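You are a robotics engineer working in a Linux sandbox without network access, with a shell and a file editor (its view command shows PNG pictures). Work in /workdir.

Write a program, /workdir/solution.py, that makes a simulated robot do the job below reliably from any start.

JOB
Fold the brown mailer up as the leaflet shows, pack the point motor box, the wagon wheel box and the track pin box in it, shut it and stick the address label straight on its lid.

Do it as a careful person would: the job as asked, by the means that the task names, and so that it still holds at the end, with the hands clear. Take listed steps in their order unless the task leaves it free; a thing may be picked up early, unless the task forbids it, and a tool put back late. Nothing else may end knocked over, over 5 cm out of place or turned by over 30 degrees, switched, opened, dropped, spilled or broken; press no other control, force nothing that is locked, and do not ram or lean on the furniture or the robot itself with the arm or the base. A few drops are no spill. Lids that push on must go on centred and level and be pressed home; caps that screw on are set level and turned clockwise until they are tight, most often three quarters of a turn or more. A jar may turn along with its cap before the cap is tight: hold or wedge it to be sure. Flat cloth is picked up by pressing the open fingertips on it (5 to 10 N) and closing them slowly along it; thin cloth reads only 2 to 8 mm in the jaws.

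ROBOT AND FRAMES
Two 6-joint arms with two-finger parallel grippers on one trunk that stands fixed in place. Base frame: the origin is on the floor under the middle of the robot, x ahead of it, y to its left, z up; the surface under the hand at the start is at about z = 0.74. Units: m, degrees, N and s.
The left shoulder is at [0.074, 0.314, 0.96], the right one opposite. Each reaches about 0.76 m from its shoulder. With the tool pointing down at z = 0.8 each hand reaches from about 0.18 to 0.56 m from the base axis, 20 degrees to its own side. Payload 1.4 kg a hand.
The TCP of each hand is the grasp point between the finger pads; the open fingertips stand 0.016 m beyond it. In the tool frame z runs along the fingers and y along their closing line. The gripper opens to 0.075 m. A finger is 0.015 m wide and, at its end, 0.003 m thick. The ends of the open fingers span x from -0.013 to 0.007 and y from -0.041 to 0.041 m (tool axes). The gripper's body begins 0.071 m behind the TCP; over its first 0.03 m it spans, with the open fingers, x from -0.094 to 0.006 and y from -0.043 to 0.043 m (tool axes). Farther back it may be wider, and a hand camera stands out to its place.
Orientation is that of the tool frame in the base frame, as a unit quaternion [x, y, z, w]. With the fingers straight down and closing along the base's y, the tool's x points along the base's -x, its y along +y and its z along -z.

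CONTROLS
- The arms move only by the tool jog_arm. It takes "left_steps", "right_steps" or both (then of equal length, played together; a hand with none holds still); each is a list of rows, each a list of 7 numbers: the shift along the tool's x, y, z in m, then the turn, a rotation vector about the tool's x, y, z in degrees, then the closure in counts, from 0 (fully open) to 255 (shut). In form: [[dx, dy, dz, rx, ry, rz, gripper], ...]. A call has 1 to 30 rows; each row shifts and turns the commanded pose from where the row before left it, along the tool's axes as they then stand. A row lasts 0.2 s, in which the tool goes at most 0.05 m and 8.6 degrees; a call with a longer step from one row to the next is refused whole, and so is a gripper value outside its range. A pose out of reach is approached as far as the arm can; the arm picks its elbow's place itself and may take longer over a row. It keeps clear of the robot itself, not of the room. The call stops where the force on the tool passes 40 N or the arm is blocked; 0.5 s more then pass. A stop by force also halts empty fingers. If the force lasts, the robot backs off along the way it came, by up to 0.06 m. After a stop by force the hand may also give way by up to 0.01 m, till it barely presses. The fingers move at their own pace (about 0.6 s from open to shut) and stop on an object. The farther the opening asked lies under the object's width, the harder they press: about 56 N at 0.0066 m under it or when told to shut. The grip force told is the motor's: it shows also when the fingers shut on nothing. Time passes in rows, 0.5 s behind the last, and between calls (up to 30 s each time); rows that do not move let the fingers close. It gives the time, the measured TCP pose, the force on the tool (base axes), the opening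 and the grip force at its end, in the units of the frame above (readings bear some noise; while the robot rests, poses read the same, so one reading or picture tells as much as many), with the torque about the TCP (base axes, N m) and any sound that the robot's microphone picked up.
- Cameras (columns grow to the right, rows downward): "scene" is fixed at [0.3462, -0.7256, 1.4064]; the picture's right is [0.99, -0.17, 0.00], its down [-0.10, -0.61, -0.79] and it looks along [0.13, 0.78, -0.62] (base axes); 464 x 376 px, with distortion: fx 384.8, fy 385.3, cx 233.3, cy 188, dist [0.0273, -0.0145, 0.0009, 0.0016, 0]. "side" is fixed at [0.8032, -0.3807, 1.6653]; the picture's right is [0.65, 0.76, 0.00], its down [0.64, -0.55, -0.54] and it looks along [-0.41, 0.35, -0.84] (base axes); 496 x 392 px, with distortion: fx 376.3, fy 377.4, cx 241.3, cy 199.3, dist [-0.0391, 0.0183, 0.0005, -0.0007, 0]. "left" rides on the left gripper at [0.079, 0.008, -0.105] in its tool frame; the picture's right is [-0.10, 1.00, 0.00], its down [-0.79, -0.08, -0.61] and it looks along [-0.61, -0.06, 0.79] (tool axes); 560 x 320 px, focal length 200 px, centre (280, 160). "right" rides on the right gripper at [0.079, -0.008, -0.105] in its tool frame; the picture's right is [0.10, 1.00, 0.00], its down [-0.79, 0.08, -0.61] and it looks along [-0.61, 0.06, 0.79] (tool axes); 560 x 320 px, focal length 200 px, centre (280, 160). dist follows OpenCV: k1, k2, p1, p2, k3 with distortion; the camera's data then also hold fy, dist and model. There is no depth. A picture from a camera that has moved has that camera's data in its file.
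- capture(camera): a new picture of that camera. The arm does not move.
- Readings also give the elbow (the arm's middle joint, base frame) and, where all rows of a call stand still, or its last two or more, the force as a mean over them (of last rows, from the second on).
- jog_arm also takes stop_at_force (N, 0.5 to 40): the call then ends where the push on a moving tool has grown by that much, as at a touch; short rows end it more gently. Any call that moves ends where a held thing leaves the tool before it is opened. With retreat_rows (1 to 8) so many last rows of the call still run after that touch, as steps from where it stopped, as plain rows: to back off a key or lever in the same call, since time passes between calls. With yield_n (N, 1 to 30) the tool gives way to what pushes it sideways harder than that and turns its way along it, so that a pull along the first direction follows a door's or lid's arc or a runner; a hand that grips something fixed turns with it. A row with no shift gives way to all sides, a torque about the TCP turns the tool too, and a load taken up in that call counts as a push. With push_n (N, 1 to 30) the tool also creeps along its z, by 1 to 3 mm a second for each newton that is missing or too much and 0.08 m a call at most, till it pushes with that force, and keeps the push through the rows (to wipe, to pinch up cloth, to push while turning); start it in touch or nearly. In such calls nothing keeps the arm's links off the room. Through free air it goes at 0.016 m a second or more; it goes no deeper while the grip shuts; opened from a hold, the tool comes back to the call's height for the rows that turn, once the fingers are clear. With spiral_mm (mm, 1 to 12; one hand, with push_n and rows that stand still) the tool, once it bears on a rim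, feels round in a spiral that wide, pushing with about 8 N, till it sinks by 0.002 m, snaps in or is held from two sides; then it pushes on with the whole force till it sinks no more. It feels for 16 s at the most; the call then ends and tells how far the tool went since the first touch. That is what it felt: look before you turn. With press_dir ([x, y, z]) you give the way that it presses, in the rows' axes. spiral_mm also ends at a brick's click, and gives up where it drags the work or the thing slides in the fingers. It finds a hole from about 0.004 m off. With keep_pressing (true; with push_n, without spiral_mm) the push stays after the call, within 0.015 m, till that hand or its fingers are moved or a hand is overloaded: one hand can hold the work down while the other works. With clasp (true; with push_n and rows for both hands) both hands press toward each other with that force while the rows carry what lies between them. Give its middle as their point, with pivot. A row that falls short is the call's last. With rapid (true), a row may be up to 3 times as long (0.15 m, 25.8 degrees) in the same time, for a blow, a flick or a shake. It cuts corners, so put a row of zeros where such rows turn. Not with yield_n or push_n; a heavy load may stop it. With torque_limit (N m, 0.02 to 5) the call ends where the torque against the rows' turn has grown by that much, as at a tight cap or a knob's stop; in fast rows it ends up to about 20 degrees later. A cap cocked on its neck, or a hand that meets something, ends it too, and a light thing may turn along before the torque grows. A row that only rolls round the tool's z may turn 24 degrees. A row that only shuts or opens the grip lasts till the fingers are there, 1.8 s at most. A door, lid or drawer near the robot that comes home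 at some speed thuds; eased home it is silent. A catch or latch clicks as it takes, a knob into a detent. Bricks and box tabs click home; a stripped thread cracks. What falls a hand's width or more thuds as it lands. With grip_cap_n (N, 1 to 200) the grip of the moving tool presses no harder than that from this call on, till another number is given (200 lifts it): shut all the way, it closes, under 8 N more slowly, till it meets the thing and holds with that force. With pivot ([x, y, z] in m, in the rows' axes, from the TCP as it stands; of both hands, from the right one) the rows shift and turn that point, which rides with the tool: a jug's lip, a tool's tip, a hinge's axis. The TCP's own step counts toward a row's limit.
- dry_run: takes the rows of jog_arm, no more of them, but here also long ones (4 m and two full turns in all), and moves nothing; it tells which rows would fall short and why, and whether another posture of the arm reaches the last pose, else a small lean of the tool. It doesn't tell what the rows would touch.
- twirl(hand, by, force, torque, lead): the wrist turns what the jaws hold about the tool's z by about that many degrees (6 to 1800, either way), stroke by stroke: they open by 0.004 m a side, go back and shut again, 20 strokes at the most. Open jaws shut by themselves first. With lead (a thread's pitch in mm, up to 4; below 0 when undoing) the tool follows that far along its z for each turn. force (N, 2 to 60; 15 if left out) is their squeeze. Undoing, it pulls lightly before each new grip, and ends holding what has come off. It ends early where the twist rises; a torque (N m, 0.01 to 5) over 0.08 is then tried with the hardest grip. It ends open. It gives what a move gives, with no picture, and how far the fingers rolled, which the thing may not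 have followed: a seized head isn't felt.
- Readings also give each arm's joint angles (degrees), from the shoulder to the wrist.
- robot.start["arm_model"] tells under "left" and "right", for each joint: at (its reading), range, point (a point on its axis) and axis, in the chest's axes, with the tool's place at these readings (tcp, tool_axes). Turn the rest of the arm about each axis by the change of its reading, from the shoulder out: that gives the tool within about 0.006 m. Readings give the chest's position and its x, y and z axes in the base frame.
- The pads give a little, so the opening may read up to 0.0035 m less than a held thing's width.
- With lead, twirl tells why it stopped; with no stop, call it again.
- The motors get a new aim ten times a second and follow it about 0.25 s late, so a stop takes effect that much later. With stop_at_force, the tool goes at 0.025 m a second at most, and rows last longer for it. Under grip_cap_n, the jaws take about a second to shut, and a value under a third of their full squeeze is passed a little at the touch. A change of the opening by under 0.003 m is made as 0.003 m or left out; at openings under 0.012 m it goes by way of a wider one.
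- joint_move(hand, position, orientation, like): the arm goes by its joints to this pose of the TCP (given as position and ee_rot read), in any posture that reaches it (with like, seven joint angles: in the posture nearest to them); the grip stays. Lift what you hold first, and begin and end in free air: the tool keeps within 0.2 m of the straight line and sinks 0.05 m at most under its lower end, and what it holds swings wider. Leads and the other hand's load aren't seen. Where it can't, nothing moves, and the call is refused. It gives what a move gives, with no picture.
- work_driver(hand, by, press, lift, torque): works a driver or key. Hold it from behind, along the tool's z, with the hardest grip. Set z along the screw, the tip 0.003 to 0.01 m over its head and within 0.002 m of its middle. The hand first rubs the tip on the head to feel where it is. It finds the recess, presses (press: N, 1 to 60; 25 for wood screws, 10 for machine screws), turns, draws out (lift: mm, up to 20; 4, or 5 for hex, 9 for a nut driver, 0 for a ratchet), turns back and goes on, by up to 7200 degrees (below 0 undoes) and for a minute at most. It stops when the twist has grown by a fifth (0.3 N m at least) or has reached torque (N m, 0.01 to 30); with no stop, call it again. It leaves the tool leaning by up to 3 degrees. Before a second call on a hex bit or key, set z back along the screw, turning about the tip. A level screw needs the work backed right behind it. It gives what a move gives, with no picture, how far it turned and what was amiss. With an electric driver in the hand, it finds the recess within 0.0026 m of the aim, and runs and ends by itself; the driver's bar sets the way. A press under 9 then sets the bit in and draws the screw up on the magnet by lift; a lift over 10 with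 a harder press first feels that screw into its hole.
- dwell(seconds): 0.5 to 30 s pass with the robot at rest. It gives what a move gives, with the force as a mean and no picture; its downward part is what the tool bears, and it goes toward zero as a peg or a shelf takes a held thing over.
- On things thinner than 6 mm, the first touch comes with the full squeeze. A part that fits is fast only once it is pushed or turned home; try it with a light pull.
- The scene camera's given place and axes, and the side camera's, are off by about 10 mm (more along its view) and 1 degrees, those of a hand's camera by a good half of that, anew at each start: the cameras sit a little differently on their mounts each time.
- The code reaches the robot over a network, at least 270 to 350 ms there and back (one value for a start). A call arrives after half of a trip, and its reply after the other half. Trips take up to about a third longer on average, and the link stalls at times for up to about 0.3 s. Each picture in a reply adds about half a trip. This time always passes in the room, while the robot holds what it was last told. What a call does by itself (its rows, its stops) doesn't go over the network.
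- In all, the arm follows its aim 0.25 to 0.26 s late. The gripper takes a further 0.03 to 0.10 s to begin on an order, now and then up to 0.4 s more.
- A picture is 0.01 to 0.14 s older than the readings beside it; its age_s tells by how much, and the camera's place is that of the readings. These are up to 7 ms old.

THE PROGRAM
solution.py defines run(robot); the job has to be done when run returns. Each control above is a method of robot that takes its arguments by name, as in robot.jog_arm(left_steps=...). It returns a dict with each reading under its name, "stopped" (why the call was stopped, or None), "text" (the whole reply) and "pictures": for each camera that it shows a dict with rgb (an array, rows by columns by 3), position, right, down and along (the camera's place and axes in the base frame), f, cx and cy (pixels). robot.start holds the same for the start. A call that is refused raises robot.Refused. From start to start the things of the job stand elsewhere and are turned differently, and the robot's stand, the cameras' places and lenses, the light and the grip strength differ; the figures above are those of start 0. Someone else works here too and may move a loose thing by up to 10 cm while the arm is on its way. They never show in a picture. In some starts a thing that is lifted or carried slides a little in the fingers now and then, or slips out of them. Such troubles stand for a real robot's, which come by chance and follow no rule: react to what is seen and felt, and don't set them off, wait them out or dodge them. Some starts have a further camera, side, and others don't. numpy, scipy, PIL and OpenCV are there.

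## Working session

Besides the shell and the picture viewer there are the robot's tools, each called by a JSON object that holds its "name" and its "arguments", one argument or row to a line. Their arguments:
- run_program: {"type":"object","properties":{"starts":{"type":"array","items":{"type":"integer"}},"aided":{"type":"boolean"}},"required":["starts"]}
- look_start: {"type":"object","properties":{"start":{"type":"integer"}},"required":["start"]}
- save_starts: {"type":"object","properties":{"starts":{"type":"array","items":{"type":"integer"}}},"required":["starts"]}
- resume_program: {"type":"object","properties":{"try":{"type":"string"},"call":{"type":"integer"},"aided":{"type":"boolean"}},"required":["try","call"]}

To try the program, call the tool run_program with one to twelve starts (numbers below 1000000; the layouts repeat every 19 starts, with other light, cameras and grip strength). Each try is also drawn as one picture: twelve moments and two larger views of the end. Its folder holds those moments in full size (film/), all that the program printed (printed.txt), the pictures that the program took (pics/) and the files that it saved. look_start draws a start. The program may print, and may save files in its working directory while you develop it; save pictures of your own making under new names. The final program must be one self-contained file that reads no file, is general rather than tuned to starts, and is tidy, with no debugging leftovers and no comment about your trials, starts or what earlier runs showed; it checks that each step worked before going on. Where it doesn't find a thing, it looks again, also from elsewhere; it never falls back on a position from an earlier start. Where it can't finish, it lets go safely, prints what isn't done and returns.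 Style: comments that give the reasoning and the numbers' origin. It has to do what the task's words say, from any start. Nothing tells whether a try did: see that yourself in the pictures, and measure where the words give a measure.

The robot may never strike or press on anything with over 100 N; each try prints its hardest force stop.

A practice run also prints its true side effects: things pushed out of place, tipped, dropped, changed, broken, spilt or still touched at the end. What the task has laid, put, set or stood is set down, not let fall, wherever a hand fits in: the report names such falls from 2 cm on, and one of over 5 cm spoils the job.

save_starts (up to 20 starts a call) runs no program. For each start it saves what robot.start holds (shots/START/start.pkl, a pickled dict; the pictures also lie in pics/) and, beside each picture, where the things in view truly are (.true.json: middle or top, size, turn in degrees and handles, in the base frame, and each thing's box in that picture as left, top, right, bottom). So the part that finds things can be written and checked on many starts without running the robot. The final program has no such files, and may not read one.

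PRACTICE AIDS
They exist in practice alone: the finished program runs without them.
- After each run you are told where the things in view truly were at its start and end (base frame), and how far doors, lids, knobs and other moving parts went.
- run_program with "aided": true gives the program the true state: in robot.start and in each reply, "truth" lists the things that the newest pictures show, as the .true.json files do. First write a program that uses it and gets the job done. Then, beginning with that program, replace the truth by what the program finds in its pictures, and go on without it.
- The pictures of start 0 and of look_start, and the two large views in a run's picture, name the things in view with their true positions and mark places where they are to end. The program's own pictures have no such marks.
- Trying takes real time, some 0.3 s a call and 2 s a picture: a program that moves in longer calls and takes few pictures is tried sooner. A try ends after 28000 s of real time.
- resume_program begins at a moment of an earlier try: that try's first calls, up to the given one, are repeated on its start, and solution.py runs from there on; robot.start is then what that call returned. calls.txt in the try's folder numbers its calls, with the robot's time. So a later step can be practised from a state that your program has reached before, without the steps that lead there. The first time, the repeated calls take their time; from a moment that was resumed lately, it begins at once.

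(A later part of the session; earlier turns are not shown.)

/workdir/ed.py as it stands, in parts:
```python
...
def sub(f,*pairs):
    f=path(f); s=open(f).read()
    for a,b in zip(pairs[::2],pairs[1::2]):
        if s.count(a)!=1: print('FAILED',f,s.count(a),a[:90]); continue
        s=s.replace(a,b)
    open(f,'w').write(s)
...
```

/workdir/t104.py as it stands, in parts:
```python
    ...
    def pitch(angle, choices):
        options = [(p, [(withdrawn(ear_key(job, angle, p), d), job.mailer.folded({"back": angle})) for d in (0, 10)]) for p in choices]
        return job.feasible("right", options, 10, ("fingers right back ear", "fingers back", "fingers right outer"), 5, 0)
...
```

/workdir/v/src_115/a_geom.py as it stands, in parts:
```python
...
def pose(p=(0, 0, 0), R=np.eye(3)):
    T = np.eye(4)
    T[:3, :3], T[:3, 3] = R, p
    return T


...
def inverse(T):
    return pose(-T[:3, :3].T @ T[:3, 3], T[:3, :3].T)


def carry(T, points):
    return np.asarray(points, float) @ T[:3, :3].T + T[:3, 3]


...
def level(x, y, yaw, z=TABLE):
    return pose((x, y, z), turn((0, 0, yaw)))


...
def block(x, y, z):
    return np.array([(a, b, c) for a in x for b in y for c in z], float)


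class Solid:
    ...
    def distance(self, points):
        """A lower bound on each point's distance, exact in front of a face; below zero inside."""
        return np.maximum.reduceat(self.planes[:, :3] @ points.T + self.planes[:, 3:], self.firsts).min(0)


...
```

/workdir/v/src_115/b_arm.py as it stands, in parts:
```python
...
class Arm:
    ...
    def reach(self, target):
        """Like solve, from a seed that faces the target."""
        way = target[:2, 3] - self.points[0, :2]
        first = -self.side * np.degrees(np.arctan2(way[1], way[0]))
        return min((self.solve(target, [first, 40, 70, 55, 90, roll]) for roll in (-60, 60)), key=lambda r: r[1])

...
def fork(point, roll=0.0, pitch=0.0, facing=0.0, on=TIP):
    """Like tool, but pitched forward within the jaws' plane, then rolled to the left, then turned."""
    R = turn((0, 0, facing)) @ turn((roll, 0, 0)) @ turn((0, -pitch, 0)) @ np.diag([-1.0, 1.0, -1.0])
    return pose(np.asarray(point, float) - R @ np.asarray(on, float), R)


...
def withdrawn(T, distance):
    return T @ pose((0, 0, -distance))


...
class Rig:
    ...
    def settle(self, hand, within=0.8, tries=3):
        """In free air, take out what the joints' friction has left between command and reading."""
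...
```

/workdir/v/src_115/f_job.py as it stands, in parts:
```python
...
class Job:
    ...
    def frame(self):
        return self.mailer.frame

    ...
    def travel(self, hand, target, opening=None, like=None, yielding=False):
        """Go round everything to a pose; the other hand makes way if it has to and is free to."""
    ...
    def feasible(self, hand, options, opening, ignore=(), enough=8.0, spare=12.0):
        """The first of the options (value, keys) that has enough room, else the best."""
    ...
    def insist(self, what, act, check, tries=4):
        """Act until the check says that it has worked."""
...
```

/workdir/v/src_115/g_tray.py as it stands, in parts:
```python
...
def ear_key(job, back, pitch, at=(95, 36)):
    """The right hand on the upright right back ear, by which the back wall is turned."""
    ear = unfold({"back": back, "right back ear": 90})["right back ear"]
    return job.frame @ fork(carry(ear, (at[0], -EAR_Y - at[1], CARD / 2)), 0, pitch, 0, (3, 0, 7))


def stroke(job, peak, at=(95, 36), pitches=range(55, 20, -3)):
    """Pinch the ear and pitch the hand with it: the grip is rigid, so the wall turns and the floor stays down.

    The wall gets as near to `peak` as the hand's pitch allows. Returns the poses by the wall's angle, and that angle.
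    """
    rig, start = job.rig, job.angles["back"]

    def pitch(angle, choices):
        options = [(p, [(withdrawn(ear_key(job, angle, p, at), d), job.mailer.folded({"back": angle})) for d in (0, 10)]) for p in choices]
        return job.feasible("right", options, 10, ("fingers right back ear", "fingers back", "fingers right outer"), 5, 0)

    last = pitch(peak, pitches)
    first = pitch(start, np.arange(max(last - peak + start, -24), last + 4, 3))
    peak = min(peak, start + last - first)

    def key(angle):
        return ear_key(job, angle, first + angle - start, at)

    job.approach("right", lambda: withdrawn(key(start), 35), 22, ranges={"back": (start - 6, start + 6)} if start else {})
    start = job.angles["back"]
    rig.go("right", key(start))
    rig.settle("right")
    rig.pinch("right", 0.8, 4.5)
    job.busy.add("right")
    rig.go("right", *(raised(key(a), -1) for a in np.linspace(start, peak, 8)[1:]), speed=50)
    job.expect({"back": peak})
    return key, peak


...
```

```bash
cd /workdir && sed -n 1,135p src/i_pack.py; python3 tr.py 115_160 661 715 w | cut -c1-150
```

```text
# ---------------------------------------------------------------- packing

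CORNER = np.array([8.0, 0.0, 16.0])     # the fingertip's lowest corner when the hand is pitched forward


def box_grips(job, box, base):
    """Ways to carry a box, the plainest first: (pick pose on the box's top, pose in the mailer, width between the jaws).

    The fingers end 2.5 mm above the box's underside, so that it can be set on a wider one.
    """
    length, width, height = box.size
    sides = [(a, length, width) for a in (0, 180)] + [(a, width, length) for a in (90, 270) if length < OPEN - 12]

    @cache
    def laid(pitch, along, across):
        grips = [(fork((off, 0, 2.5), 0, pitch, 0, CORNER), level(min(48.5 - along / 2, 18), 0, facing, base))
                 for facing in (0, -12) for off in (0, 10, 20, -10) if abs(off) < along / 2 - 9]
        return max(((job.rating("left", [(job.frame @ raised(place @ grip, up), job.mailer) for up in (0, 90 - base)], across + 12,
                                tuple("fingers " + n for n in ("floor", *(b.name for b in job.boxes))), 6), grip, place)
                    for grip, place in grips), key=lambda r: r[0])

    # Jaws that close askew turn the light box straight; that serves where the arm is at full stretch.
    for skew, (yaw, along, across), pitch in product((0, 14, -14, 26, -26), sides, (34, 40, 28, 46, 20)):
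        room, grip, place = laid(pitch, along, across)
        if not skew or across < 55:
            yield room, level(0, 0, yaw + skew, -height) @ grip, place, grip, across, min(across + 22 + abs(skew) // 3, OPEN)


def step_aside(job, y):
    """Move the mailer 55 mm away from a box that has dropped at this y, unless that has been done before."""
    if abs(job.frame[1, 3] + 10) < 30:
        move_tray(job, job.station((452, job.frame[1, 3] + 55 * np.sign(job.frame[1, 3] - y), 0), (5, 12, 2)))
        job.park("left")


def take_box(job, box, base):
    """Pick a box up; returns its place in the mailer and the hand's pose on its underside."""
    rig, arm = job.rig, job.arms["left"]

    def best_grip():
        rated = []
        for room, key, *rest in box_grips(job, box, base):
            if not rated or room > max(r[0] for r in rated):
                keys = [(raised(box.frame @ key, up), job.mailer) for up in (0, 55)]
                rated.append((min(room, job.rating("left", keys, rest[-1], ("fingers board", "fingers " + box.name), 6)), key, *rest))
                if rated[-1][0] >= 6:
                    break
        return max(rated, key=lambda r: r[0])

    def pick():
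        """A box that is turned half round looks much the same, and is taken the same way."""
        return min((box.frame @ level(0, 0, yaw, 0) @ key for yaw in (0, 180)), key=lambda T: np.linalg.norm(gap(target, T)))

    if np.linalg.norm(gap(job.frame, box.frame)[:2]) < 180 and best_grip()[0] < 5:
        step_aside(job, box.frame[1, 3])
    for _ in range(5):
        room, key, place, grip, across, opening = best_grip()
        B_LOG("    grip", round(room), box.name, yaw_of(key) - 180, key[2, 2], across)
        target = box.frame @ key
        job.travel("left", raised(target, 55), opening)
        arrived = arm.aim_q
        job.spot(box, "left")
        if arm.aim_q is arrived and np.linalg.norm(gap(target, pick())) < 18:
            break
    else:
        raise Trouble("it does not stay where it was seen")
    before, target, up = box.frame, pick(), 20
    rig.go("left", raised(target, up), slack=12)
    rig.settle("left")
    if not box.find([rig.look("left")], before, rise=2, rough=False) or box.quality < 0.55:     # moved, or only in the hand's shade
        B_LOG("    shade", 0, box.quality)
        box.frame, up = before, 55
        rig.go("left", raised(target, up), slack=12)
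        job.spot(box, "left")
    if np.linalg.norm(gap(arm.now(), raised(pick(), up))) > 18:
        raise Trouble("it does not stay where it was seen")
    rig.go("left", raised(pick(), 7), speed=50, slack=12)
    rig.settle("left")
    rig.touch("left", raised(pick(), -2.5), CORNER, 5)      # the open fingertips feel what the box lies on
    rig.go("left", pick(), speed=25, slack=12)
    rig.pinch("left", across - 5, across + 3, grip_cap_n=15)     # the full squeeze would crush such thin card
    return place, grip, across


def put_box(job, box, place, grip, across):
    rig, arm, height = job.rig, job.arms["left"], box.size[2]
    turned = level(0, 0, 0 if across == box.size[1] else 90, height)
    arm.load, box.frame = (box.solid, inverse(grip) @ turned), None
    rig.go("left", raised(arm.true(arm.aim_q), 45), slack=20)
    job.approach("left", lambda: raised(job.frame @ place @ grip, 95 - place[2, 3]), 0)
    if arm.opening < across - 5:
        raise Trouble("it has slipped out of the fingers")
    # It may have slid in the fingers; the hand's camera shows by how much.
    slid = box.slid(rig.look("left"), arm.now() @ arm.load[1], unit(cross(arm.now()[:3, 1], UP)))
    B_LOG("    slid", 0, slid)
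    grip = grip @ inverse(arm.now()) @ pose(-slid) @ arm.now()
    for up, speed in ((86 - place[2, 3], 120), (12, 120), (-1, 30)):
        rig.go("left", raised(job.frame @ place @ grip, up), speed=speed)
        if up > 0:
            rig.settle("left")
    arm.load, box.frame = None, job.frame @ place @ turned
    rig.grasp("left", min(across + 12, OPEN), grip_cap_n=200)
    rig.go("left", raised(job.frame @ place @ grip, 90 - place[2, 3]))


# The mailer's shade tints everything; its card is 0.2 to 0.6 redder there than the table, and 0.3 to 0.5 less blue.
IN_SHADE = {"point motor box": lambda view: view.red < -0.04,
            "wagon wheel box": lambda view: view.red + view.blue < -0.62,
            "track pin box": lambda view: view.red > 0.72}


def seen_inside(job, box, base):
    """Whether 400 square mm of the box's colour show between the mailer's walls; a packed box shows over 1000."""
    job.approach("left", lambda: job.frame @ tool((-20, 45, 150), (10, -10), -75), OPEN)
    view = job.rig.look("left")
    points = carry(job.frame, block(range(-50, 51, 2), range(-80, 81, 2), [base + box.size[2]]))
    coloured = view.sample(view.pixels(points)[None], np.float32(IN_SHADE[box.name](view)))[0]
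    B_LOG("    inside", 0, 4 * coloured @ view.sees(points))
    return 4 * coloured @ view.sees(points) > 400


def pack_box(job, box, base):
    arm = job.arms["left"]

    def inside():
        return (abs(carry(inverse(job.frame), box.frame[:3, 3]) - (0, 0, 40)) < (40, 70, 45)).all()

    def act():
        if box.frame is None:
            job.spot(box, "left")
        place, grip, across = take_box(job, box, base)
        taken = arm.true(arm.aim_q)
        try:
661 travel:136 take_box:62 l[508 430 807] F[0 1 1] w67 g0 lead[-1 0 0 0 0 0]  
663 travel:136 take_box:62 l[488 407 803] F[-1 0 0] w75 g0 lead[-2 0 1 0 0 0]  
665 take_box:70 pack_box:133 l[488 405 769] F[-1 0 1] w75 g0 lead[-1 -1 0 0 0 0]  
666 settle:386 take_box:71 l[487 404 767] F[0 0 -1] w75 g0 lead[0 -1 1 0 0 0]  
667 settle:386 take_box:71 l[488 403 768] F[-1 -1 0] w75 g0 lead[-1 1 2 0 0 0]  
668 settle:386 take_box:71 l[488 404 769] F[1 2 0] w75 g0 lead[-2 1 2 1 0 0]  
670 take_box:79 pack_box:133 l[489 404 760] F[0 2 11] w75 g0 lead[-2 2 -4 1 0 0]  
671 touch:356 take_box:81 l[488 402 756] F[-4 4 27] w75 g0 lead[-5 3 -13 2 1 -1]  
672 bear:350 touch:357 l[489 402 758] F[-1 4 21] w75 g0 lead[-6 3 -10 2 1 -1]  
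673 bear:350 touch:357 l[489 402 759] F[-2 4 14] w75 g0 lead[-7 4 -7 2 1 0]  
674 bear:350 touch:357 l[489 402 760] F[1 3 11] w75 g0 lead[-7 4 -5 2 1 0]  
675 bear:350 touch:357 l[489 402 760] F[2 2 8] w75 g0 lead[-7 4 -4 1 2 0]  
676 bear:350 touch:357 l[489 401 760] F[1 2 7] w75 g0 lead[-7 4 -3 1 2 0]  
677 take_box:82 pack_box:133 l[490 405 748] F[2 0 1] w75 g0 lead[-3 3 1 1 0 0]  
678 grasp:389 pinch:393 l[489 408 749] F[0 0 0] w0 g0 lead[-2 1 1 0 0 0]  
679 let_go:268 insist:289 l[488 410 748] F[1 1 -2] w14 g0 lead[-1 2 2 1 0 0]  
680 let_go:275 insist:289 l[490 411 792] F[1 0 -1] w14 g0 lead[-2 2 3 0 0 0]  
681 travel:136 park:165 l[273 470 946] F[1 1 0] w14 g0 lead[-3 0 4 0 0 0]  
682 travel:136 take_box:62 l[495 397 802] F[0 -1 1] w75 g0 lead[0 1 1 0 0 0]  
684 take_box:70 pack_box:133 l[495 399 768] F[-1 -1 0] w75 g0 lead[-1 1 1 0 0 0]  
685 settle:386 take_box:71 l[494 399 767] F[0 -1 -1] w75 g0 lead[-1 2 3 0 0 0]  
686 settle:386 take_box:71 l[495 400 769] F[0 0 -1] w75 g0 lead[-1 2 3 0 0 0]  
688 take_box:79 pack_box:133 l[496 400 762] F[0 0 5] w75 g0 lead[-2 3 -3 1 0 0]  
689 settle:386 take_box:80 l[496 399 760] F[-2 2 13] w75 g0 lead[-3 5 -6 2 1 0]  
690 touch:356 take_box:81 l[495 397 756] F[-4 7 27] w75 g0 lead[-7 7 -16 3 2 -1]  
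691 bear:350 touch:357 l[497 397 757] F[-2 6 22] w75 g0 lead[-8 7 -13 4 2 -1]  
692 bear:350 touch:357 l[497 396 758] F[-1 4 17] w75 g0 lead[-9 8 -10 3 2 0]  
693 bear:350 touch:357 l[498 396 760] F[0 2 12] w75 g0 lead[-10 8 -7 3 2 0]  
694 bear:350 touch:357 l[498 396 760] F[-1 0 7] w75 g0 lead[-10 7 -6 3 2 0]  
695 take_box:82 pack_box:133 l[497 400 749] F[0 -1 2] w75 g0 lead[-4 7 0 2 1 0]  
696 grasp:389 pinch:393 l[495 404 749] F[0 0 1] w0 g46 lead[-2 3 0 1 0 0]  
697 let_go:268 insist:289 l[495 407 748] F[-1 -1 -1] w14 g0 lead[-2 3 1 1 0 0]  
698 let_go:275 insist:289 l[494 410 791] F[0 0 -2] w14 g0 lead[-1 2 3 1 0 0]  
699 travel:136 park:165 l[271 471 948] F[1 0 1] w14 g0 lead[-1 -1 3 1 0 0]  
700 travel:136 take_box:62 l[488 407 802] F[-1 -1 1] w75 g0 lead[1 1 2 0 0 1]  
702 travel:136 take_box:62 l[509 418 801] F[2 1 -1] w67 g0 lead[0 1 3 0 0 0]  
704 take_box:70 pack_box:133 l[510 419 769] F[-1 0 0] w67 g0 lead[-1 1 0 0 0 0]  
705 settle:386 take_box:71 l[510 420 769] F[-1 -1 1] w67 g0 lead[0 1 1 0 0 0]  
707 take_box:79 pack_box:133 l[509 420 755] F[-2 0 0] w67 g0 lead[-1 1 1 0 0 1]  
708 settle:386 take_box:80 l[510 419 755] F[0 -1 1] w67 g0 lead[-1 2 2 0 0 1]  
709 settle:386 take_box:80 l[509 420 755] F[-2 0 0] w67 g0 lead[-1 2 3 1 0 1]  
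710 settle:386 take_box:80 l[510 420 755] F[0 0 -1] w67 g0 lead[-2 2 3 0 0 0]  
711 touch:356 take_box:81 l[506 420 746] F[-1 0 5] w67 g0 lead[-4 1 -2 0 1 0]  
712 take_box:82 pack_box:133 l[511 421 748] F[-1 0 1] w67 g0 lead[0 1 3 0 0 0]  
713 grasp:389 pinch:393 l[512 420 749] F[0 0 0] w45 g12 lead[-1 2 2 0 0 0]  
714 put_box:91 pack_box:136 l[510 420 792] F[-1 -1 0] w45 g12 lead[0 2 4 0 0 0]  
715 travel:136 approach:171 l[463 -10 840] F[-1 1 0] w45 g12 lead[3 0 0 0 0 0]  
```

```bash
cd /workdir && cat src/k_label.py; python3 tr.py 115_159 868 955 w | cut -c1-150
```

```text
# ---------------------------------------------------------------- the label

GRIP_X = -28.0      # where the fingertips take the label, from its middle: half-way along its free end
LABEL_GRIP = 0.05, 2.0      # the label reads about 0.3 mm in the jaws, and empty jaws read 0
PLACE = level(0, -20, 0, TOP)       # where the leaflet has it: upright, a little right of the lid's middle


def label_key(frame, x, z, grip):
    """The right hand with its fingertips at (x, z) of a label's frame, diving steeply and skewed in the jaws' plane."""
    dive, skew, camera = grip
    return frame @ pose((x, 0, z), turn((0, dive, 0)) @ turn((0, 0, skew))) @ astride((0, 0, 0), (1, 0, 0), (0, camera, 0))


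def peel_label(job):
    """Pinch the label's free end and draw it up and off; returns the grip."""
    rig, label, arm = job.rig, job.label, job.arms["right"]
    job.spot(label, "right", fixed=True)

    def beside(grip):
        """On the side away from the camera, the fingers neither hide nor shade the label."""
        return label.frame @ pose((0, -45 * grip[2], 0))

    def room(grip):
        return min(job.rating("right", [(label_key(frame, x, z, grip), job.mailer) for x, z in way], opening,
                              ("fingers label", *FINGERS_ON_CARD), 6, 8)
                   for frame, way, opening in ((beside(grip), ((8, 5),), 0), (label.frame, ((-60, 5), (GRIP_X, 3), (-70, 95)), 20),
                                               (job.frame @ PLACE, ((-15, 60), (GRIP_X, 6), (-70, 20)), 6)))

    grips = [(dive, skew, camera) for skew in (0, 12, -12, 24, -24) for dive in (45, 52, 38) for camera in (-1, 1)]
    grip = max(grips, key=lambda grip: room(grip) - abs(grip[1]) / 8)
    B_LOG("    grip", round(room(grip)) - 9 * (grip != (45, 0, -1)), grip)

    def key(x, z):
        return label_key(label.frame, x, z, grip)

    def feeler(z):
        return label_key(beside(grip), 8, z, grip)

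    # One camera judges height poorly, so the fingertips first feel the feeder's top beside the label.
    job.approach("right", lambda: feeler(25), 0, thing=label)
    rig.touch("right", feeler(1.5), force=4)
    rig.go("right", feeler(20), key(-60, 25), (key(-58, 0), 32), slack=12)
    rig.settle("right")
    job.spot(label, "right")
    if np.linalg.norm(gap(arm.now(), key(-58, 0))) > 15:
        raise Trouble("the feeder has been moved")
    rig.go("right", key(-50, 0), key(GRIP_X + 1, 2), speed=40)
    rig.settle("right")
    # The lower finger lifts the free end, which bends at the feeder's edge and draws the hand into line with it.
    # That takes time: jaws that shut at once squeeze the label out.
    for opening in (20, 16, 12, 8, 4, 0):
        rig.grasp("right", opening, may_stop=True)
    rig.pinch("right", *LABEL_GRIP)
    rig.go("right", key(GRIP_X - 4, 14), key(-46, 36), key(-72, 95), speed=40, slack=20)
    rig.pinch("right", *LABEL_GRIP)
    # It hangs from the fingers with its glue bare, and must touch nothing on its way.
    arm.load = Solid([block((GRIP_X - 10, 25), (-34, 34), (-75, 5))]), inverse(label_key(np.eye(4), GRIP_X, 0, grip))
    return grip


def lay_label(job, grip):
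    """The hanging far end touches first; the rest is laid down after it, and held while the fingers slide off the glue."""
    rig = job.rig

    def key(x, z):
        return label_key(job.frame @ PLACE, GRIP_X + x, z, grip)

    # The label hangs some 65 degrees steep from fingers that dive at 45; each degree more brings its end 1 mm nearer.
    lead = grip[0] - 34
    job.approach("right", lambda: key(0, 90), 0)
    job.arms["right"].load = None
    job.busy.add("right")
    rig.go("right", key(lead, 62), speed=40, slack=12)
    rig.settle("right")
    rig.go("right", *(key(lead * share, z) for share, z in ((1, 42), (0.65, 30), (0.25, 16), (0, 6))), speed=40, slack=12)
    job.hold("left", [(x, PLACE[1, 3]) for x in (22, 30)], 8, [key(0, 6), key(-21, 5)], z=TOP)
    rig.grasp("right", 6, may_stop=True)
    rig.go("right", key(-9, 5), key(-21, 5), speed=20, slack=12)
    rig.go("right", key(-43, 20), speed=40, slack=20)
    job.busy.clear()
    job.lift("left")


def label_on_lid(job):
    """The label's frame if it is seen on the lid, where it is all that is not brown."""
    stuck = Thing("label", [lambda view: -brown(view)], slab_marks(80, 60, 0, (1, 3, 6)), job.label.solid.pieces, TOP, None, [0])
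    views = [job.rig.look(camera) for camera in ("right", *job.rig.fixed)]
    return stuck.frame if stuck.find(views, job.frame @ PLACE) else None


def smooth_label(job):
    """Press it on from the end that sticks to the end that is free; the fingers do not slide, which would ruck it."""
    def key(x, z, pitch):
        return job.frame @ PLACE @ fork((x, 0, z), 0, pitch, 0, CORNER)

    pitch = job.feasible("right", [(p, [(key(x, 12, p), job.mailer) for x in (30, -30)]) for p in (10, 20, 30, 40)], 36)
    job.approach("right", lambda: key(30, 30, pitch), 36)
    job.rig.go("right", key(30, 6, pitch))
    job.rig.touch("right", key(30, 0, pitch), CORNER, 8)
    for before, x in ((30, 15), (15, 0), (0, -15), (-15, -30)):
        pressed = job.arms["right"].pressing(key(x, 0, pitch), -8 * UP)
        job.rig.go("right", key(before, 16, pitch), key(x, 16, pitch), key(x, 1, pitch), pressed, pressed, speed=50)
    job.lift("right")


def stick_label(job):
    peeled = []

    def act():
        if not peeled:
            peeled.append(peel_label(job))
            lay_label(job, peeled[-1])
        smooth_label(job)

    def check():
        job.park("left")
        job.approach("right", lambda: job.frame @ PLACE @ tool((-10, 0, 60), (20, 0)), OPEN)
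        place = label_on_lid(job)
        B_LOG("    label", 0, place is not None and gap(job.frame @ PLACE, place))
        return place is not None

    job.insist("sticking the label on", act, check)
    job.park()
    B_MARK(job, "stuck")
868 settle:386 approach:179 r[468 -235 840] F[2 1 -1] w0 g44 lead[-3 0 3 0 1 0]  
869 touch:356 peel_label:43 r[463 -235 815] F[0 1 3] w0 g45 lead[-1 2 0 0 1 0]  
870 peel_label:44 stick_label:113 r[390 -240 818] F[0 0 1] w32 g0 lead[-1 0 1 0 1 0]  
871 settle:386 peel_label:45 r[389 -240 815] F[0 0 1] w32 g0 lead[-2 1 1 0 1 0]  
872 settle:386 peel_label:45 r[389 -240 814] F[1 1 -2] w32 g0 lead[-2 1 2 1 1 0]  
873 settle:386 peel_label:45 r[389 -240 814] F[0 0 -1] w32 g0 lead[-2 2 3 1 1 0]  
875 peel_label:49 stick_label:113 r[413 -257 816] F[0 -1 0] w32 g0 lead[-1 2 2 1 1 0]  
876 settle:386 peel_label:50 r[416 -255 818] F[0 0 0] w32 g0 lead[-2 2 2 0 1 0]  
877 settle:386 peel_label:50 r[414 -255 817] F[0 0 -1] w32 g0 lead[-2 1 2 0 1 0]  
878 settle:386 peel_label:50 r[414 -255 817] F[-1 -1 0] w32 g0 lead[-2 1 2 0 1 0]  
879 grasp:389 peel_label:54 r[415 -256 817] F[-1 0 0] w20 g0 lead[-2 1 2 0 1 0]  
880 grasp:389 peel_label:54 r[415 -256 817] F[0 0 0] w16 g0 lead[-2 1 2 0 1 0]  
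881 grasp:389 peel_label:54 r[415 -256 817] F[0 0 0] w12 g0 lead[-2 1 2 0 1 0]  
882 grasp:389 peel_label:54 r[414 -256 816] F[-1 0 1] w9 g0 lead[-1 1 3 0 1 0]  
883 grasp:389 peel_label:54 r[413 -256 818] F[-4 3 4] w5 g10 lead[-1 1 1 0 1 0]  
884 grasp:389 peel_label:54 r[414 -256 819] F[-5 5 7] w5 g7 lead[-2 1 0 0 1 0]  
885 grasp:389 pinch:393 r[414 -257 819] F[-5 4 6] w5 g7 lead[-2 2 0 0 1 0]  
886 let_go:268 insist:289 r[415 -257 820] F[-1 0 0] w18 g0 lead[-3 1 1 0 1 0]  
887 let_go:275 insist:289 r[416 -258 863] F[0 1 0] w18 g0 lead[-2 2 4 0 1 0]  
888 travel:136 park:165 r[199 -541 944] F[0 1 -1] w18 g0 lead[1 1 6 0 1 0]  
889 travel:136 approach:171 r[443 -34 876] F[-2 -2 0] w74 g0 lead[0 3 0 0 1 0]  
891 approach:178 stick_label:119 r[444 -33 875] F[-1 0 -1] w74 g0 lead[0 2 1 0 1 -1]  
892 settle:386 approach:179 r[444 -31 876] F[0 -1 0] w74 g0 lead[-1 1 1 0 1 -1]  
898 travel:136 approach:171 r[471 -234 838] F[1 1 0] w0 g44 lead[-1 0 2 0 0 0]  
900 approach:178 peel_label:42 r[469 -234 838] F[-1 0 0] w0 g45 lead[-2 1 2 0 1 0]  
901 settle:386 approach:179 r[468 -232 841] F[-1 0 0] w0 g44 lead[-2 -1 1 0 1 0]  
902 settle:386 approach:179 r[467 -234 839] F[0 0 1] w0 g44 lead[-1 0 2 0 0 -1]  
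903 settle:386 approach:179 r[469 -235 840] F[0 -1 0] w0 g44 lead[-2 0 1 0 1 0]  
904 touch:356 peel_label:43 r[466 -235 814] F[-1 0 1] w0 g44 lead[-3 2 -2 1 1 0]  
905 bear:350 touch:357 r[466 -235 814] F[-1 1 3] w0 g44 lead[-3 2 -2 1 1 0]  
906 peel_label:44 stick_label:113 r[389 -239 813] F[0 1 2] w32 g0 lead[-2 1 3 0 1 0]  
907 settle:386 peel_label:45 r[389 -240 814] F[1 0 0] w32 g0 lead[-2 1 4 0 1 0]  
909 peel_label:49 stick_label:113 r[414 -257 818] F[-1 -1 0] w32 g0 lead[-1 2 2 0 1 0]  
910 settle:386 peel_label:50 r[417 -255 819] F[0 -1 1] w32 g0 lead[-3 1 1 0 1 0]  
911 settle:386 peel_label:50 r[416 -255 816] F[-1 2 0] w32 g0 lead[-3 1 1 0 1 0]  
912 settle:386 peel_label:50 r[414 -256 816] F[0 1 -1] w32 g0 lead[-3 1 3 0 1 0]  
913 grasp:389 peel_label:54 r[414 -256 815] F[0 0 0] w20 g0 lead[-2 1 3 0 1 0]  
914 grasp:389 peel_label:54 r[414 -256 815] F[0 0 -1] w16 g0 lead[-2 1 3 0 1 0]  
915 grasp:389 peel_label:54 r[413 -255 815] F[0 1 -1] w12 g0 lead[-1 0 4 0 1 0]  
916 grasp:389 peel_label:54 r[415 -258 818] F[-2 1 3] w8 g0 lead[0 0 0 0 0 0]  stopped in row 1 (right hand): the held thing left
917 grasp:389 peel_label:54 r[415 -257 818] F[0 0 0] w8 g0 lead[0 1 -1 1 0 0]  
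918 grasp:389 peel_label:54 r[420 -258 824] F[-1 0 2] w5 g0 lead[0 0 0 0 0 0]  stopped in row 1 (right hand): the held thing left
919 grasp:389 peel_label:54 r[414 -255 815] F[0 0 0] w4 g0 lead[1 -1 2 0 0 0]  
920 grasp:389 peel_label:54 r[413 -255 814] F[1 0 0] w0 g44 lead[2 0 3 -1 0 0]  
921 grasp:389 pinch:393 r[413 -255 814] F[1 0 0] w0 g45 lead[2 0 3 -1 0 0]  
922 let_go:268 insist:289 r[411 -254 812] F[0 0 1] w14 g0 lead[2 -1 2 0 0 0]  
923 let_go:275 insist:289 r[410 -254 853] F[0 0 -1] w14 g0 lead[1 0 4 -1 0 0]  
924 travel:136 park:165 r[199 -542 943] F[0 0 -1] w14 g0 lead[1 2 7 -1 -1 0]  
925 travel:136 approach:171 r[442 -32 877] F[0 0 0] w75 g0 lead[1 0 -1 -1 -1 0]  
927 approach:178 stick_label:119 r[442 -31 877] F[-1 0 0] w75 g0 lead[2 -1 -1 -1 -1 0]  
928 settle:386 approach:179 r[444 -32 877] F[-2 -2 -1] w75 g0 lead[2 0 -1 -1 -1 -1]  
934 travel:136 approach:171 r[463 -222 836] F[1 1 0] w0 g30 lead[2 -2 4 -1 -1 0]  
936 approach:178 peel_label:42 r[461 -221 836] F[0 -1 0] w0 g30 lead[1 -2 4 -1 -1 0]  
937 settle:386 approach:179 r[461 -224 839] F[2 2 -1] w0 g30 lead[2 -2 5 -1 -1 0]  
938 settle:386 approach:179 r[461 -223 840] F[0 0 0] w0 g30 lead[3 -2 6 -1 -1 0]  
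939 settle:386 approach:179 r[463 -224 841] F[0 0 -1] w0 g30 lead[2 -1 5 -1 -1 0]  
940 touch:356 peel_label:43 r[459 -224 815] F[-1 0 2] w0 g30 lead[2 -1 2 0 0 0]  
941 bear:350 touch:357 r[460 -224 815] F[0 1 1] w0 g30 lead[2 0 1 0 0 0]  
942 bear:350 touch:357 r[460 -224 814] F[-1 0 3] w0 g30 lead[2 0 1 0 0 0]  
943 peel_label:44 stick_label:113 r[386 -241 816] F[0 0 1] w32 g0 lead[3 0 2 -1 -1 0]  
944 settle:386 peel_label:45 r[385 -240 814] F[1 0 0] w32 g0 lead[2 -1 4 -1 -1 0]  
945 settle:386 peel_label:45 r[384 -239 814] F[0 0 -1] w32 g0 lead[2 -2 5 -1 -1 0]  
946 settle:386 peel_label:45 r[385 -240 815] F[0 0 -1] w32 g0 lead[1 -2 4 -1 -1 0]  
948 peel_label:49 stick_label:113 r[411 -255 819] F[-2 0 1] w32 g0 lead[3 0 3 -1 -1 0]  
949 settle:386 peel_label:50 r[414 -252 818] F[0 -2 1] w32 g0 lead[2 -1 2 -1 0 0]  
950 settle:386 peel_label:50 r[412 -253 816] F[0 0 0] w32 g0 lead[2 -1 3 -1 -1 0]  
951 settle:386 peel_label:50 r[413 -253 817] F[-1 0 -1] w32 g0 lead[2 -2 3 -1 -1 0]  
952 grasp:389 peel_label:54 r[413 -253 817] F[0 0 0] w20 g0 lead[2 -2 3 -1 -1 0]  
953 grasp:389 peel_label:54 r[413 -253 817] F[-1 1 0] w16 g1 lead[2 -2 3 -1 -1 0]  
954 grasp:389 peel_label:54 r[412 -252 815] F[-2 1 0] w12 g1 lead[3 -2 5 -1 -1 0]  
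955 grasp:389 peel_label:54 r[411 -252 814] F[-2 1 1] w8 g1 lead[4 -2 6 -1 -1 0]  
```

```bash
cd /workdir && cat src/d2_things.py; sed -n 135,175p src/i_pack.py; python3 pv.py 115_160:662l,664l,669l,701l,703l,706l 3 1.15
```

```text
# ---------------------------------------------------------------- seeing the other things

def marks(points, facing, weight):
    """Rows of a template: a point, the side that it is seen from, and how far the thing's look is expected there."""
    points = np.reshape(points, (-1, 3))
    return np.c_[points, np.broadcast_to(facing, points.shape), np.broadcast_to(weight, len(points))]


def slab_marks(length, width, height, depths, middle=0.0):
    """Template of a block whose top is at z = 0: points just inside and outside its outline, at several depths."""
    rows = []
    for out, half, span in (((1, 0, 0), length, width), ((-1, 0, 0), length, width),
                            ((0, 1, 0), width, length), ((0, -1, 0), width, length)):
        out = np.array(out, float)
        edge = out * half / 2 + np.outer(np.linspace(-0.42, 0.42, 7), np.cross(UP, out) * span) + (middle, 0, 0)
        for d in depths:
            # The outline runs along the foot of a side that faces the camera, and along the top of the others.
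            rows += [marks(edge - d * out, UP, 1), marks(edge + d * out, -out, -1),
                     marks(edge + d * out - height * UP, out, -1), marks(edge - (height - min(d, height / 2)) * UP, out, 1)]
    return np.vstack(rows)


def masked(view, mailer, panels):
    """The view with these panels of the mailer counted as hidden."""
    view = copy(view)
    view.hidden = view.hidden.copy()
    for name in panels:
        cover(view, carry(mailer.panel(name), SLABS[name].pieces[0]))
    return view


def ramp(x, width):
    return np.clip(x / width, -1, 1).astype(np.float32)


def brown(view):
    """Card is 0.46 redder than blue by the table's measure, the board 0.3; the dark and the boxes are left out."""
    return ramp(np.minimum.reduce([view.red - view.blue - 0.2, 0.6 - view.red, view.light + 1.6]), 0.12)


def whiteness(view):
    """Each pixel's light as a share of the brightest near it, with print and other thin dark things wiped out."""
    light = cv2.morphologyEx(view.light, cv2.MORPH_CLOSE, np.ones((11 if view.hand else 3,) * 2, np.uint8))
    return np.exp(light - cv2.dilate(light, np.ones((161 if view.hand else 61,) * 2, np.uint8)))


class Thing:
    """A thing that is found by its look; its frame lies in the middle of its top unless said otherwise."""

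    def __init__(self, name, looks, template, solid, top, region, yaws, size=None, rough=None):
        """The template's marks hug the edges; the rough one's, if there is one, lie well inside the faces.

        Each of the looks turns a view into a picture of likeness, -1 to 1, and has its own column of weights.
        """
        self.name, self.looks, self.template, self.solid, self.size = name, looks, template, Solid(solid), size
        self.top, self.region, self.yaws, self.frame = top, region, yaws, None
        self.rough, self.least = (template, 0.4) if rough is None else (rough, 0.58)    # the share that must agree

    def agreement(self, views, images, places, template):
        """For places (x, y, yaw, z): how much more speaks for each than for a chance likeness, and how much was in sight."""
        c, s = cosd(places[:, 2:3]), sind(places[:, 2:3])
        X, facing = (np.stack([c * x - s * y, s * x + c * y, z + 0 * c], -1) for x, y, z in (template.T[:3], template.T[3:6]))
        X += places[:, None, [0, 1, 3]]
        score, support = np.zeros((2, len(places)))
        for view, image in zip(views, images):
            uv = view.pixels(X)
            seen = view.shows(uv) & (view.depth(X) > 25) & (((view.pose[:3, 3] - X) * facing).sum(-1) > 0)
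            seen = seen * np.minimum(view.f[0] / np.maximum(view.depth(X), 25), 1.2) ** 2     # a near view tells more
            for look, weights in zip(image, template.T[6:]):
                score += (seen * view.sample(uv, look)) @ weights
                support += seen @ abs(weights)
        return score - 0.6 * self.least * support, support

    def climb(self, views, images, template, place, steps, rounds):
        """Step to the best neighbouring place, with steps that halve whenever none is better."""
        moves = np.unique(np.stack(np.meshgrid(*[(-1, 0, 1)] * 4), -1).reshape(-1, 4) * steps, axis=0)
        for _ in range(4 * rounds):
            score, support = self.agreement(views, images, place + moves, template)
            best = score.argmax()
            place = place + moves[best]
            if not moves[best].any():
                moves, rounds = moves / 2, rounds - 1
                if not rounds:
                    break
        return score[best], place

    def images(self, views):
        return [[look(view) for look in self.looks] for view in views]

    def places(self, views):
        """The likeliest frames in the thing's whole region."""
        images = self.images(views)
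        x0, x1, y0, y1 = self.region
        spots = block(range(x0, x1, 10), range(y0, y1, 10), [0]) @ np.eye(3, 4) + (0, 0, 0, self.top)
        if self.size:       # where nothing of the right look is near, there is no need to try
            ring = marks(block((-14, 0, 14), (-14, 0, 14), [0]), UP, 1)
            score, support = self.agreement(views, images, spots, ring)
            spots = spots[score > -0.85 * support]
        places = (spots[::1 if self.size else 3, None] + np.outer(self.yaws, (0, 0, 1, 0))).reshape(-1, 4)
        few = self.rough[::1 + len(self.rough) // 70]
        score = np.concatenate([[]] + [self.agreement(views, images, places[i:i + 3000], few)[0] for i in range(0, len(places), 3000)])
        seeds = []
        for place in places[np.argsort(-score)[:400]]:
            if len(seeds) < 8 and all(np.linalg.norm(place - seed) > 22 for seed in seeds):
                seeds.append(place)
        return [level(*seed) for seed in seeds]

    def slid(self, view, held, way):
        """The shift from `held` of a thing in the jaws, which leave it free only along this level way and up.

        Jaws that close on it aslant draw it back rather than ahead.
        """
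        shifts = block(range(-16, 5), [0], range(-2, 5, 2)) @ np.array([way, way, UP])
        places = np.vstack([np.c_[held[:2, 3] + shifts[:, :2], [yaw_of(held) + yaw] * len(shifts), held[2, 3] + shifts[:, 2]]
                            for yaw in (0, 180)])
        score, support = self.agreement([view], self.images([view]), places, self.template)
        best = score.argmax()
        return shifts[best % len(shifts)] * (score[best] > 0.2 * support[best])

    def find(self, views, near=None, rise=0.0, lenient=False, rough=True):
        """Look near a frame, or else all over; with `rise` the height is sought too. Says if it was seen."""
        images = self.images(views)

        def best(frames):
            tries = [self.climb(views, images, self.rough, np.r_[T[:2, 3], yaw_of(T), T[2, 3]], (6, 6, 6, 0), 2) for T in frames]
            return max(tries, key=lambda t: t[0])[1]

        frames = self.places(views) if near is None else [near]
        if not frames:
            return False
        places = [best(frames)]
        if rough and max(self.yaws) > 180:      # a box's coloured side is easily taken for the stripe on its top
            places = [best(level(*places[0]) @ level(x, y, yaw, 0) for x, y in ((0, 0), (0, 14), (0, -14), (0, 28), (0, -28), (28, 0), (-28, 0)))
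                      for yaw in (0, 180)]
        place = max((self.climb(views, images, self.template, place, (3, 3, 3, rise), 5) for place in places), key=lambda t: t[0])[1]
        (score,), (support,) = self.agreement(views, images, place[None], self.rough)
        points = carry(level(*place), self.rough[:, :3])
        in_sight = np.any([view.sees(points) for view in views], axis=0).mean()
        self.quality = (score + 0.6 * self.least * support) / max(support, 0.05 * abs(self.rough[:, 6:]).sum()) * min(in_sight / 0.55, 1)
        seen = self.quality > self.least - 0.1 * lenient
        if seen:
            self.frame = level(*place)
        return seen


def pale(view):
    """The boxes' printed band is at most 0.2 redder than blue by the table's measure, their board 0.36."""
    return ramp(np.minimum(0.26 - view.red + view.blue, (view.light + 0.9) / 3), 0.1)


def box(name, size, colour):
    """A box has one colour, but for a pale band along its top, from 7 to 60 per cent of its width."""
    length, width, height = size
    stripes = [block(np.linspace(-0.4, 0.4, 7) * length, np.multiply(across, width), [0]) for across in ((-0.35, 0.03), (0.16, 0.42))]
    template = np.r_[slab_marks(*size, (1, 3, 7)), marks(np.vstack(stripes), UP, 1)]
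    template = np.c_[template, -0.4 * (template[:, 6] < 0)]
    across = np.where(template[:, 5] > 0, template[:, 1] / width, 1)
    template[across < 0.1, 6:] = -0.5, 1
    return Thing(name, [colour, pale], template[across > -0.42], [block((-length / 2, length / 2), (-width / 2, width / 2), (-height, 0))],
                 TABLE + BOARD + height, (150, 830, -330, 660), range(0, 360, 20), size)


BOARD = 6.0         # thickness of the board that the boxes lie on
FEEDER = 75.0       # height of the label's feeder
CURL = 2.0          # and of the label's free end above it


def other_things():
    """The boxes, largest first, the label on its feeder, the board and the leaflet; measures are from pictures."""
    boxes = [box("point motor box", (85, 50, 17), lambda v: ramp(np.minimum(-0.07 - v.red, 0.3 - abs(v.blue)), 0.08)),
             box("wagon wheel box", (75, 45, 16), lambda v: ramp(np.minimum.reduce([-0.32 - v.blue - v.red, 0.45 - v.red, v.light + 1]), 0.2)),
             box("track pin box", (60, 40, 16), lambda v: ramp(v.red + 0.3 * v.blue - 0.4, 0.25))]
    # The white label's last 24 mm stand out over the near edge of the feeder, and curl up a little. The
    # feeder has under 0.45 of the label's light and the table 0.7 to 0.85, so each needs a look of its own.
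    label, feeder = slab_marks(80, 60, 0, (0.7, 2, 6)), slab_marks(118, 120, FEEDER, (8,), 43) * (1, 1, 1, 1, 1, 1, -0.7)
    label = label[(label[:, 6] < 0) | (label[:, 5] > 0)]
    label[:, 2] = np.interp(label[:, 0], (-40, -16), (CURL, 0))
    label = np.r_[label, feeder[(feeder[:, 0] > 0) | (feeder[:, 2] < -9)], marks(block((55, 75), (-40, -20, 0, 20, 40), [0]), UP, -3)]
    free = (label[:, 0] < -8) & (label[:, 2] >= 0)
    label = np.c_[label[:, :6], label[:, 6] * ~free, label[:, 6] * free]
    faces = np.r_[marks(block((-2, 14, 30), (-20, 0, 20), [0]), UP, 3), marks(block((0, 25), (-45, 45), [0]), UP, -3),
                  marks(block((55, 85), (-45, 0, 45), [0]), UP, -2), marks(block((-28,), (-20, 0, 20), [0]), UP, 1),
                  slab_marks(118, 120, FEEDER, (14,), 43).reshape(16, 7, 7)[np.arange(16) % 4 > 0, 1::2].reshape(-1, 7) * (1, 1, 1, 1, 1, 1, -1)]
    label = Thing("label", [lambda v: ramp(whiteness(v) - 0.56, 0.14), lambda v: ramp(whiteness(v) - 0.87, 0.07)], label,
                  [block((-16, 102), (-60, 60), (-FEEDER, 0)), block((-41, 0), (-31, 31), (-2, 1))],
                  TABLE + FEEDER, (230, 680, -620, -120), range(-50, 51, 10), (80, 60, 0), faces)
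    board = Thing("board", [lambda v: ramp(np.maximum(v.red - v.blue - 0.15, -0.15 - v.red), 0.1)], slab_marks(110, 240, BOARD, (3, 10)),
                  [block((-55, 55), (-120, 120), (-BOARD, 0))], TABLE + BOARD, (200, 780, 130, 600), range(0, 180, 10), (110, 240, BOARD))
    # The leaflet's frame is the middle of its foot; it leans at 60 degrees and has ten dark pictures in three rows.
    slope = turn((0, -60, 0))
    pictures = np.r_[block((140, 225), (-153, -52, 52, 153), [0]), block([55], (-85, 102), [0]), block([55], (-145, 80), [0])]
    paper = np.r_[block((188, 115), (-195, -98, 4, 104, 200), [0]), block((20, 55), (-190, -20, 25, 185), [0])]
    sheet = np.r_[marks(pictures @ slope.T, slope[:, 2], -1.5), marks(paper @ slope.T, slope[:, 2], 1)]
    leaflet = Thing("leaflet", [lambda v: ramp(v.light - cv2.blur(v.light, (41, 41)), 0.15)], sheet,
                    [np.r_[block((0, 165), (-212, 212), [0]), block([155], (-212, 212), [268])]], TABLE, (540, 950, -250, 250), range(-30, 31, 6))
    return boxes, label, board, leaflet


def mailer_thing(mailer):
    """The mailer in its present shape as a thing to look for: it is brown all over."""
    flat = block(range(-120, 310, 16), range(-232, 240, 16), [CARD])
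    points = np.vstack([carry(T, flat[covers(name, flat[:, :2])]) for name, T in unfold(mailer.angles).items()])
    return Thing("mailer", [brown], marks(points, UP, 1), SLABS["floor"].pieces, TABLE, (180, 600, -250, 250), range(-45, 46, 5), (1, 1, 1))
        try:
            put_box(job, box, place, grip, across)
        except Trouble:
            if arm.load and arm.opening > across - 5:       # still in the fingers: it is set back, not dropped
                job.travel("left", raised(taken, 45))
                job.rig.go("left", taken, speed=50, slack=20)
            raise

    def check():
        if box.frame is None or inside():
            if seen_inside(job, box, base):
                return True
            try:
                job.spot(box, "left")
            except Trouble:     # it may lean on the wall that it was carried toward, or be hidden by it
                step_aside(job, job.frame[1, 3] + HALF_Y)
                job.spot(box, "left")
        return inside()

    job.insist(f"packing the {box.name}", act, check)
    job.boxes.remove(box)


def pack(job):
    """The hand is too wide to lay the boxes side by side; stacked, the largest lowest, they stay 20 mm under the lid."""
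    job.park("right")
    shift_mailer(job, lambda: closing_station(job), move_tray)
    base = CARD
    for box in job.boxes[:]:
        pack_box(job, box, base)
        base += box.size[2]
        B_MARK(job, box.name.split()[1])
```

View /workdir/v/a.png

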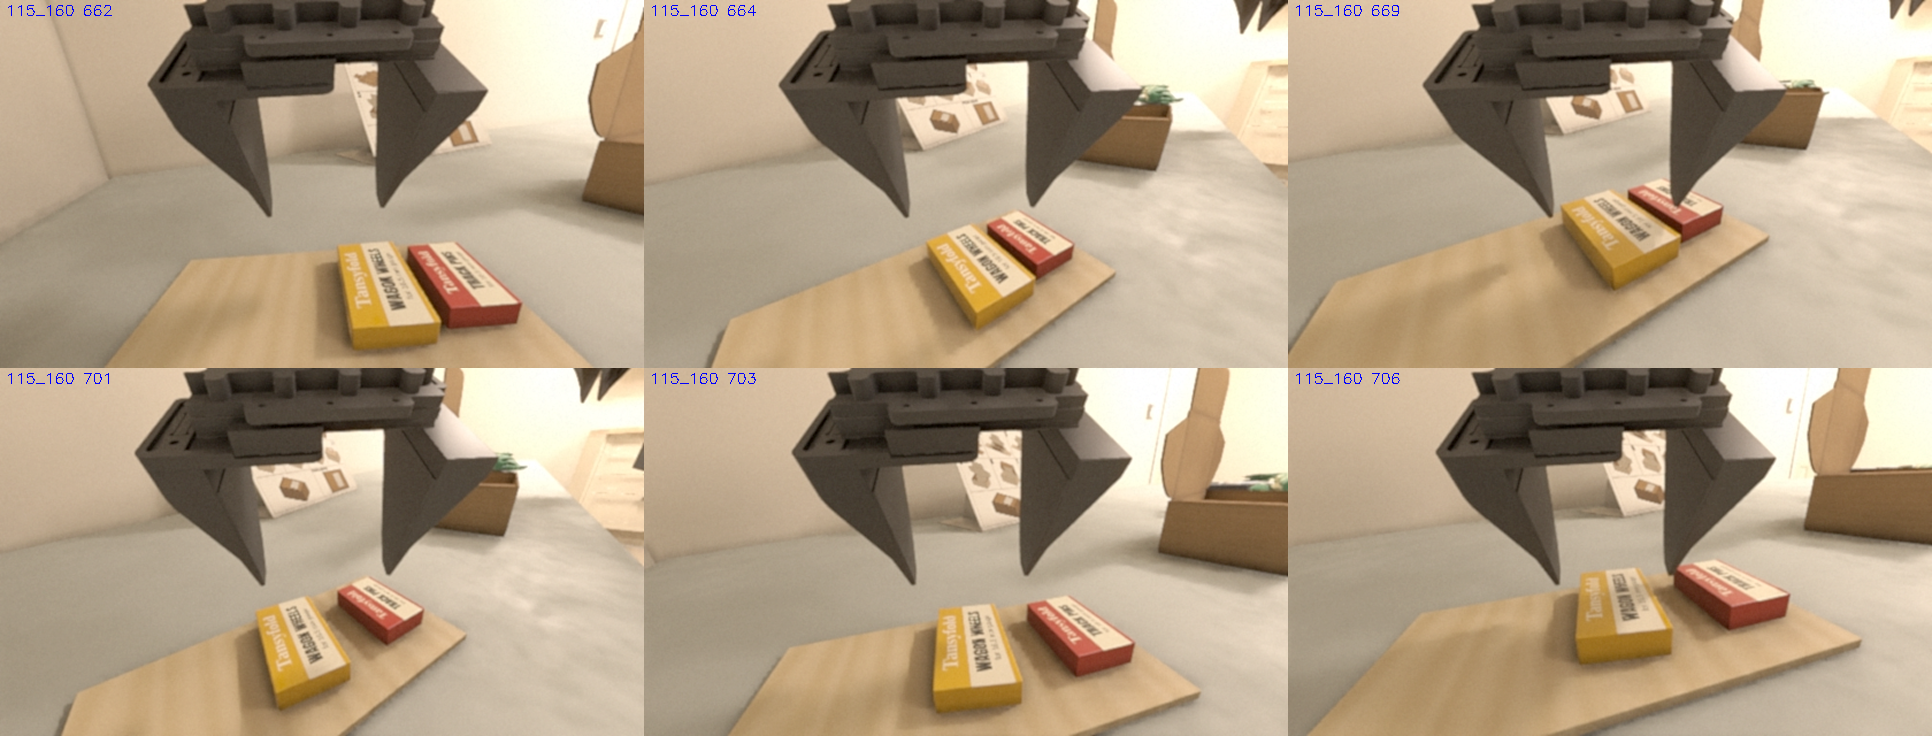

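```bash
cd /workdir && cat > e1.py <<'EOF'
from ed import *
sub('g_tray','''    last = pitch(peak, pitches)
    first = pitch(start, np.arange(max(last - peak + start, -24), last + 4, 3))
''','''    last = pitch(peak, pitches)
    firsts = np.arange(max(last - peak + start, -24), last + 4, 3)
    first = pitch(start, [p for p in firsts if job.arms["right"].reach(withdrawn(ear_key(job, start, p, at), 35))[1] < 9] or firsts)
''')
sub('k_label','job.insist("sticking the label on", act, check)','job.insist("sticking the label on", act, check, 6)')
sub('i_pack','''def take_box(job, box, base):''','''def part_boxes(job, box):
    """Swing a box away from one that leaves no room for a finger, by a push on its corner next to that; says if there is one."""
    rig, (length, width, height) = job.rig, box.size
    flanks = carry(box.frame, block((-10, 10), (-width / 2, width / 2), [-8]))
    other = next((b for b in job.boxes if b is not box and b.frame is not None
                  and b.solid.distance(carry(inverse(b.frame), flanks)).min() < 16), None)
    if other is None:
        return False

    def push(yaw, pitch):
        end = box.frame @ level(0, 0, yaw, 0) @ pose((-length / 2, 0, -height))
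        y = np.sign(carry(inverse(end), other.frame[:3, 3])[1]) * (width / 2 - 7)
        way = end[:2, 3] - job.arms["left"].points[0, :2]
        return [fork(carry(end, (x, y, z)), 0, pitch, np.degrees(np.arctan2(way[1], way[0])), CORNER)
                for x, z in ((-16, 45), (-16, 7), (24, 7), (18, 50))]

    yaws = sorted((0, 180), key=lambda yaw: np.linalg.norm(push(yaw, 0)[2][:2, 3] - other.frame[:2, 3]), reverse=True)
    options = [(keys, [(T, job.mailer) for T in keys]) for keys in (push(yaw, pitch) for yaw in yaws for pitch in (25, 40))]
    keys = job.feasible("left", options, 0, tuple("fingers " + thing.name for thing in (job.board, *job.boxes)), 6)
    job.travel("left", keys[0], 0)
    rig.go("left", keys[1], speed=50, slack=12)
    rig.settle("left")
    rig.go("left", *keys[2:], speed=40, slack=12)
    return other


def take_box(job, box, base):''')
EOF
python3 e1.py; grep -n "def level" -A6 src/a_geom.py
```

```text
84:def level(x, y, yaw, z=TABLE):
85-    return pose((x, y, z), turn((0, 0, yaw)))
86-
87-
88-def yaw_of(T):
89-    return np.degrees(np.arctan2(T[1, 0], T[0, 0]))
90-
```

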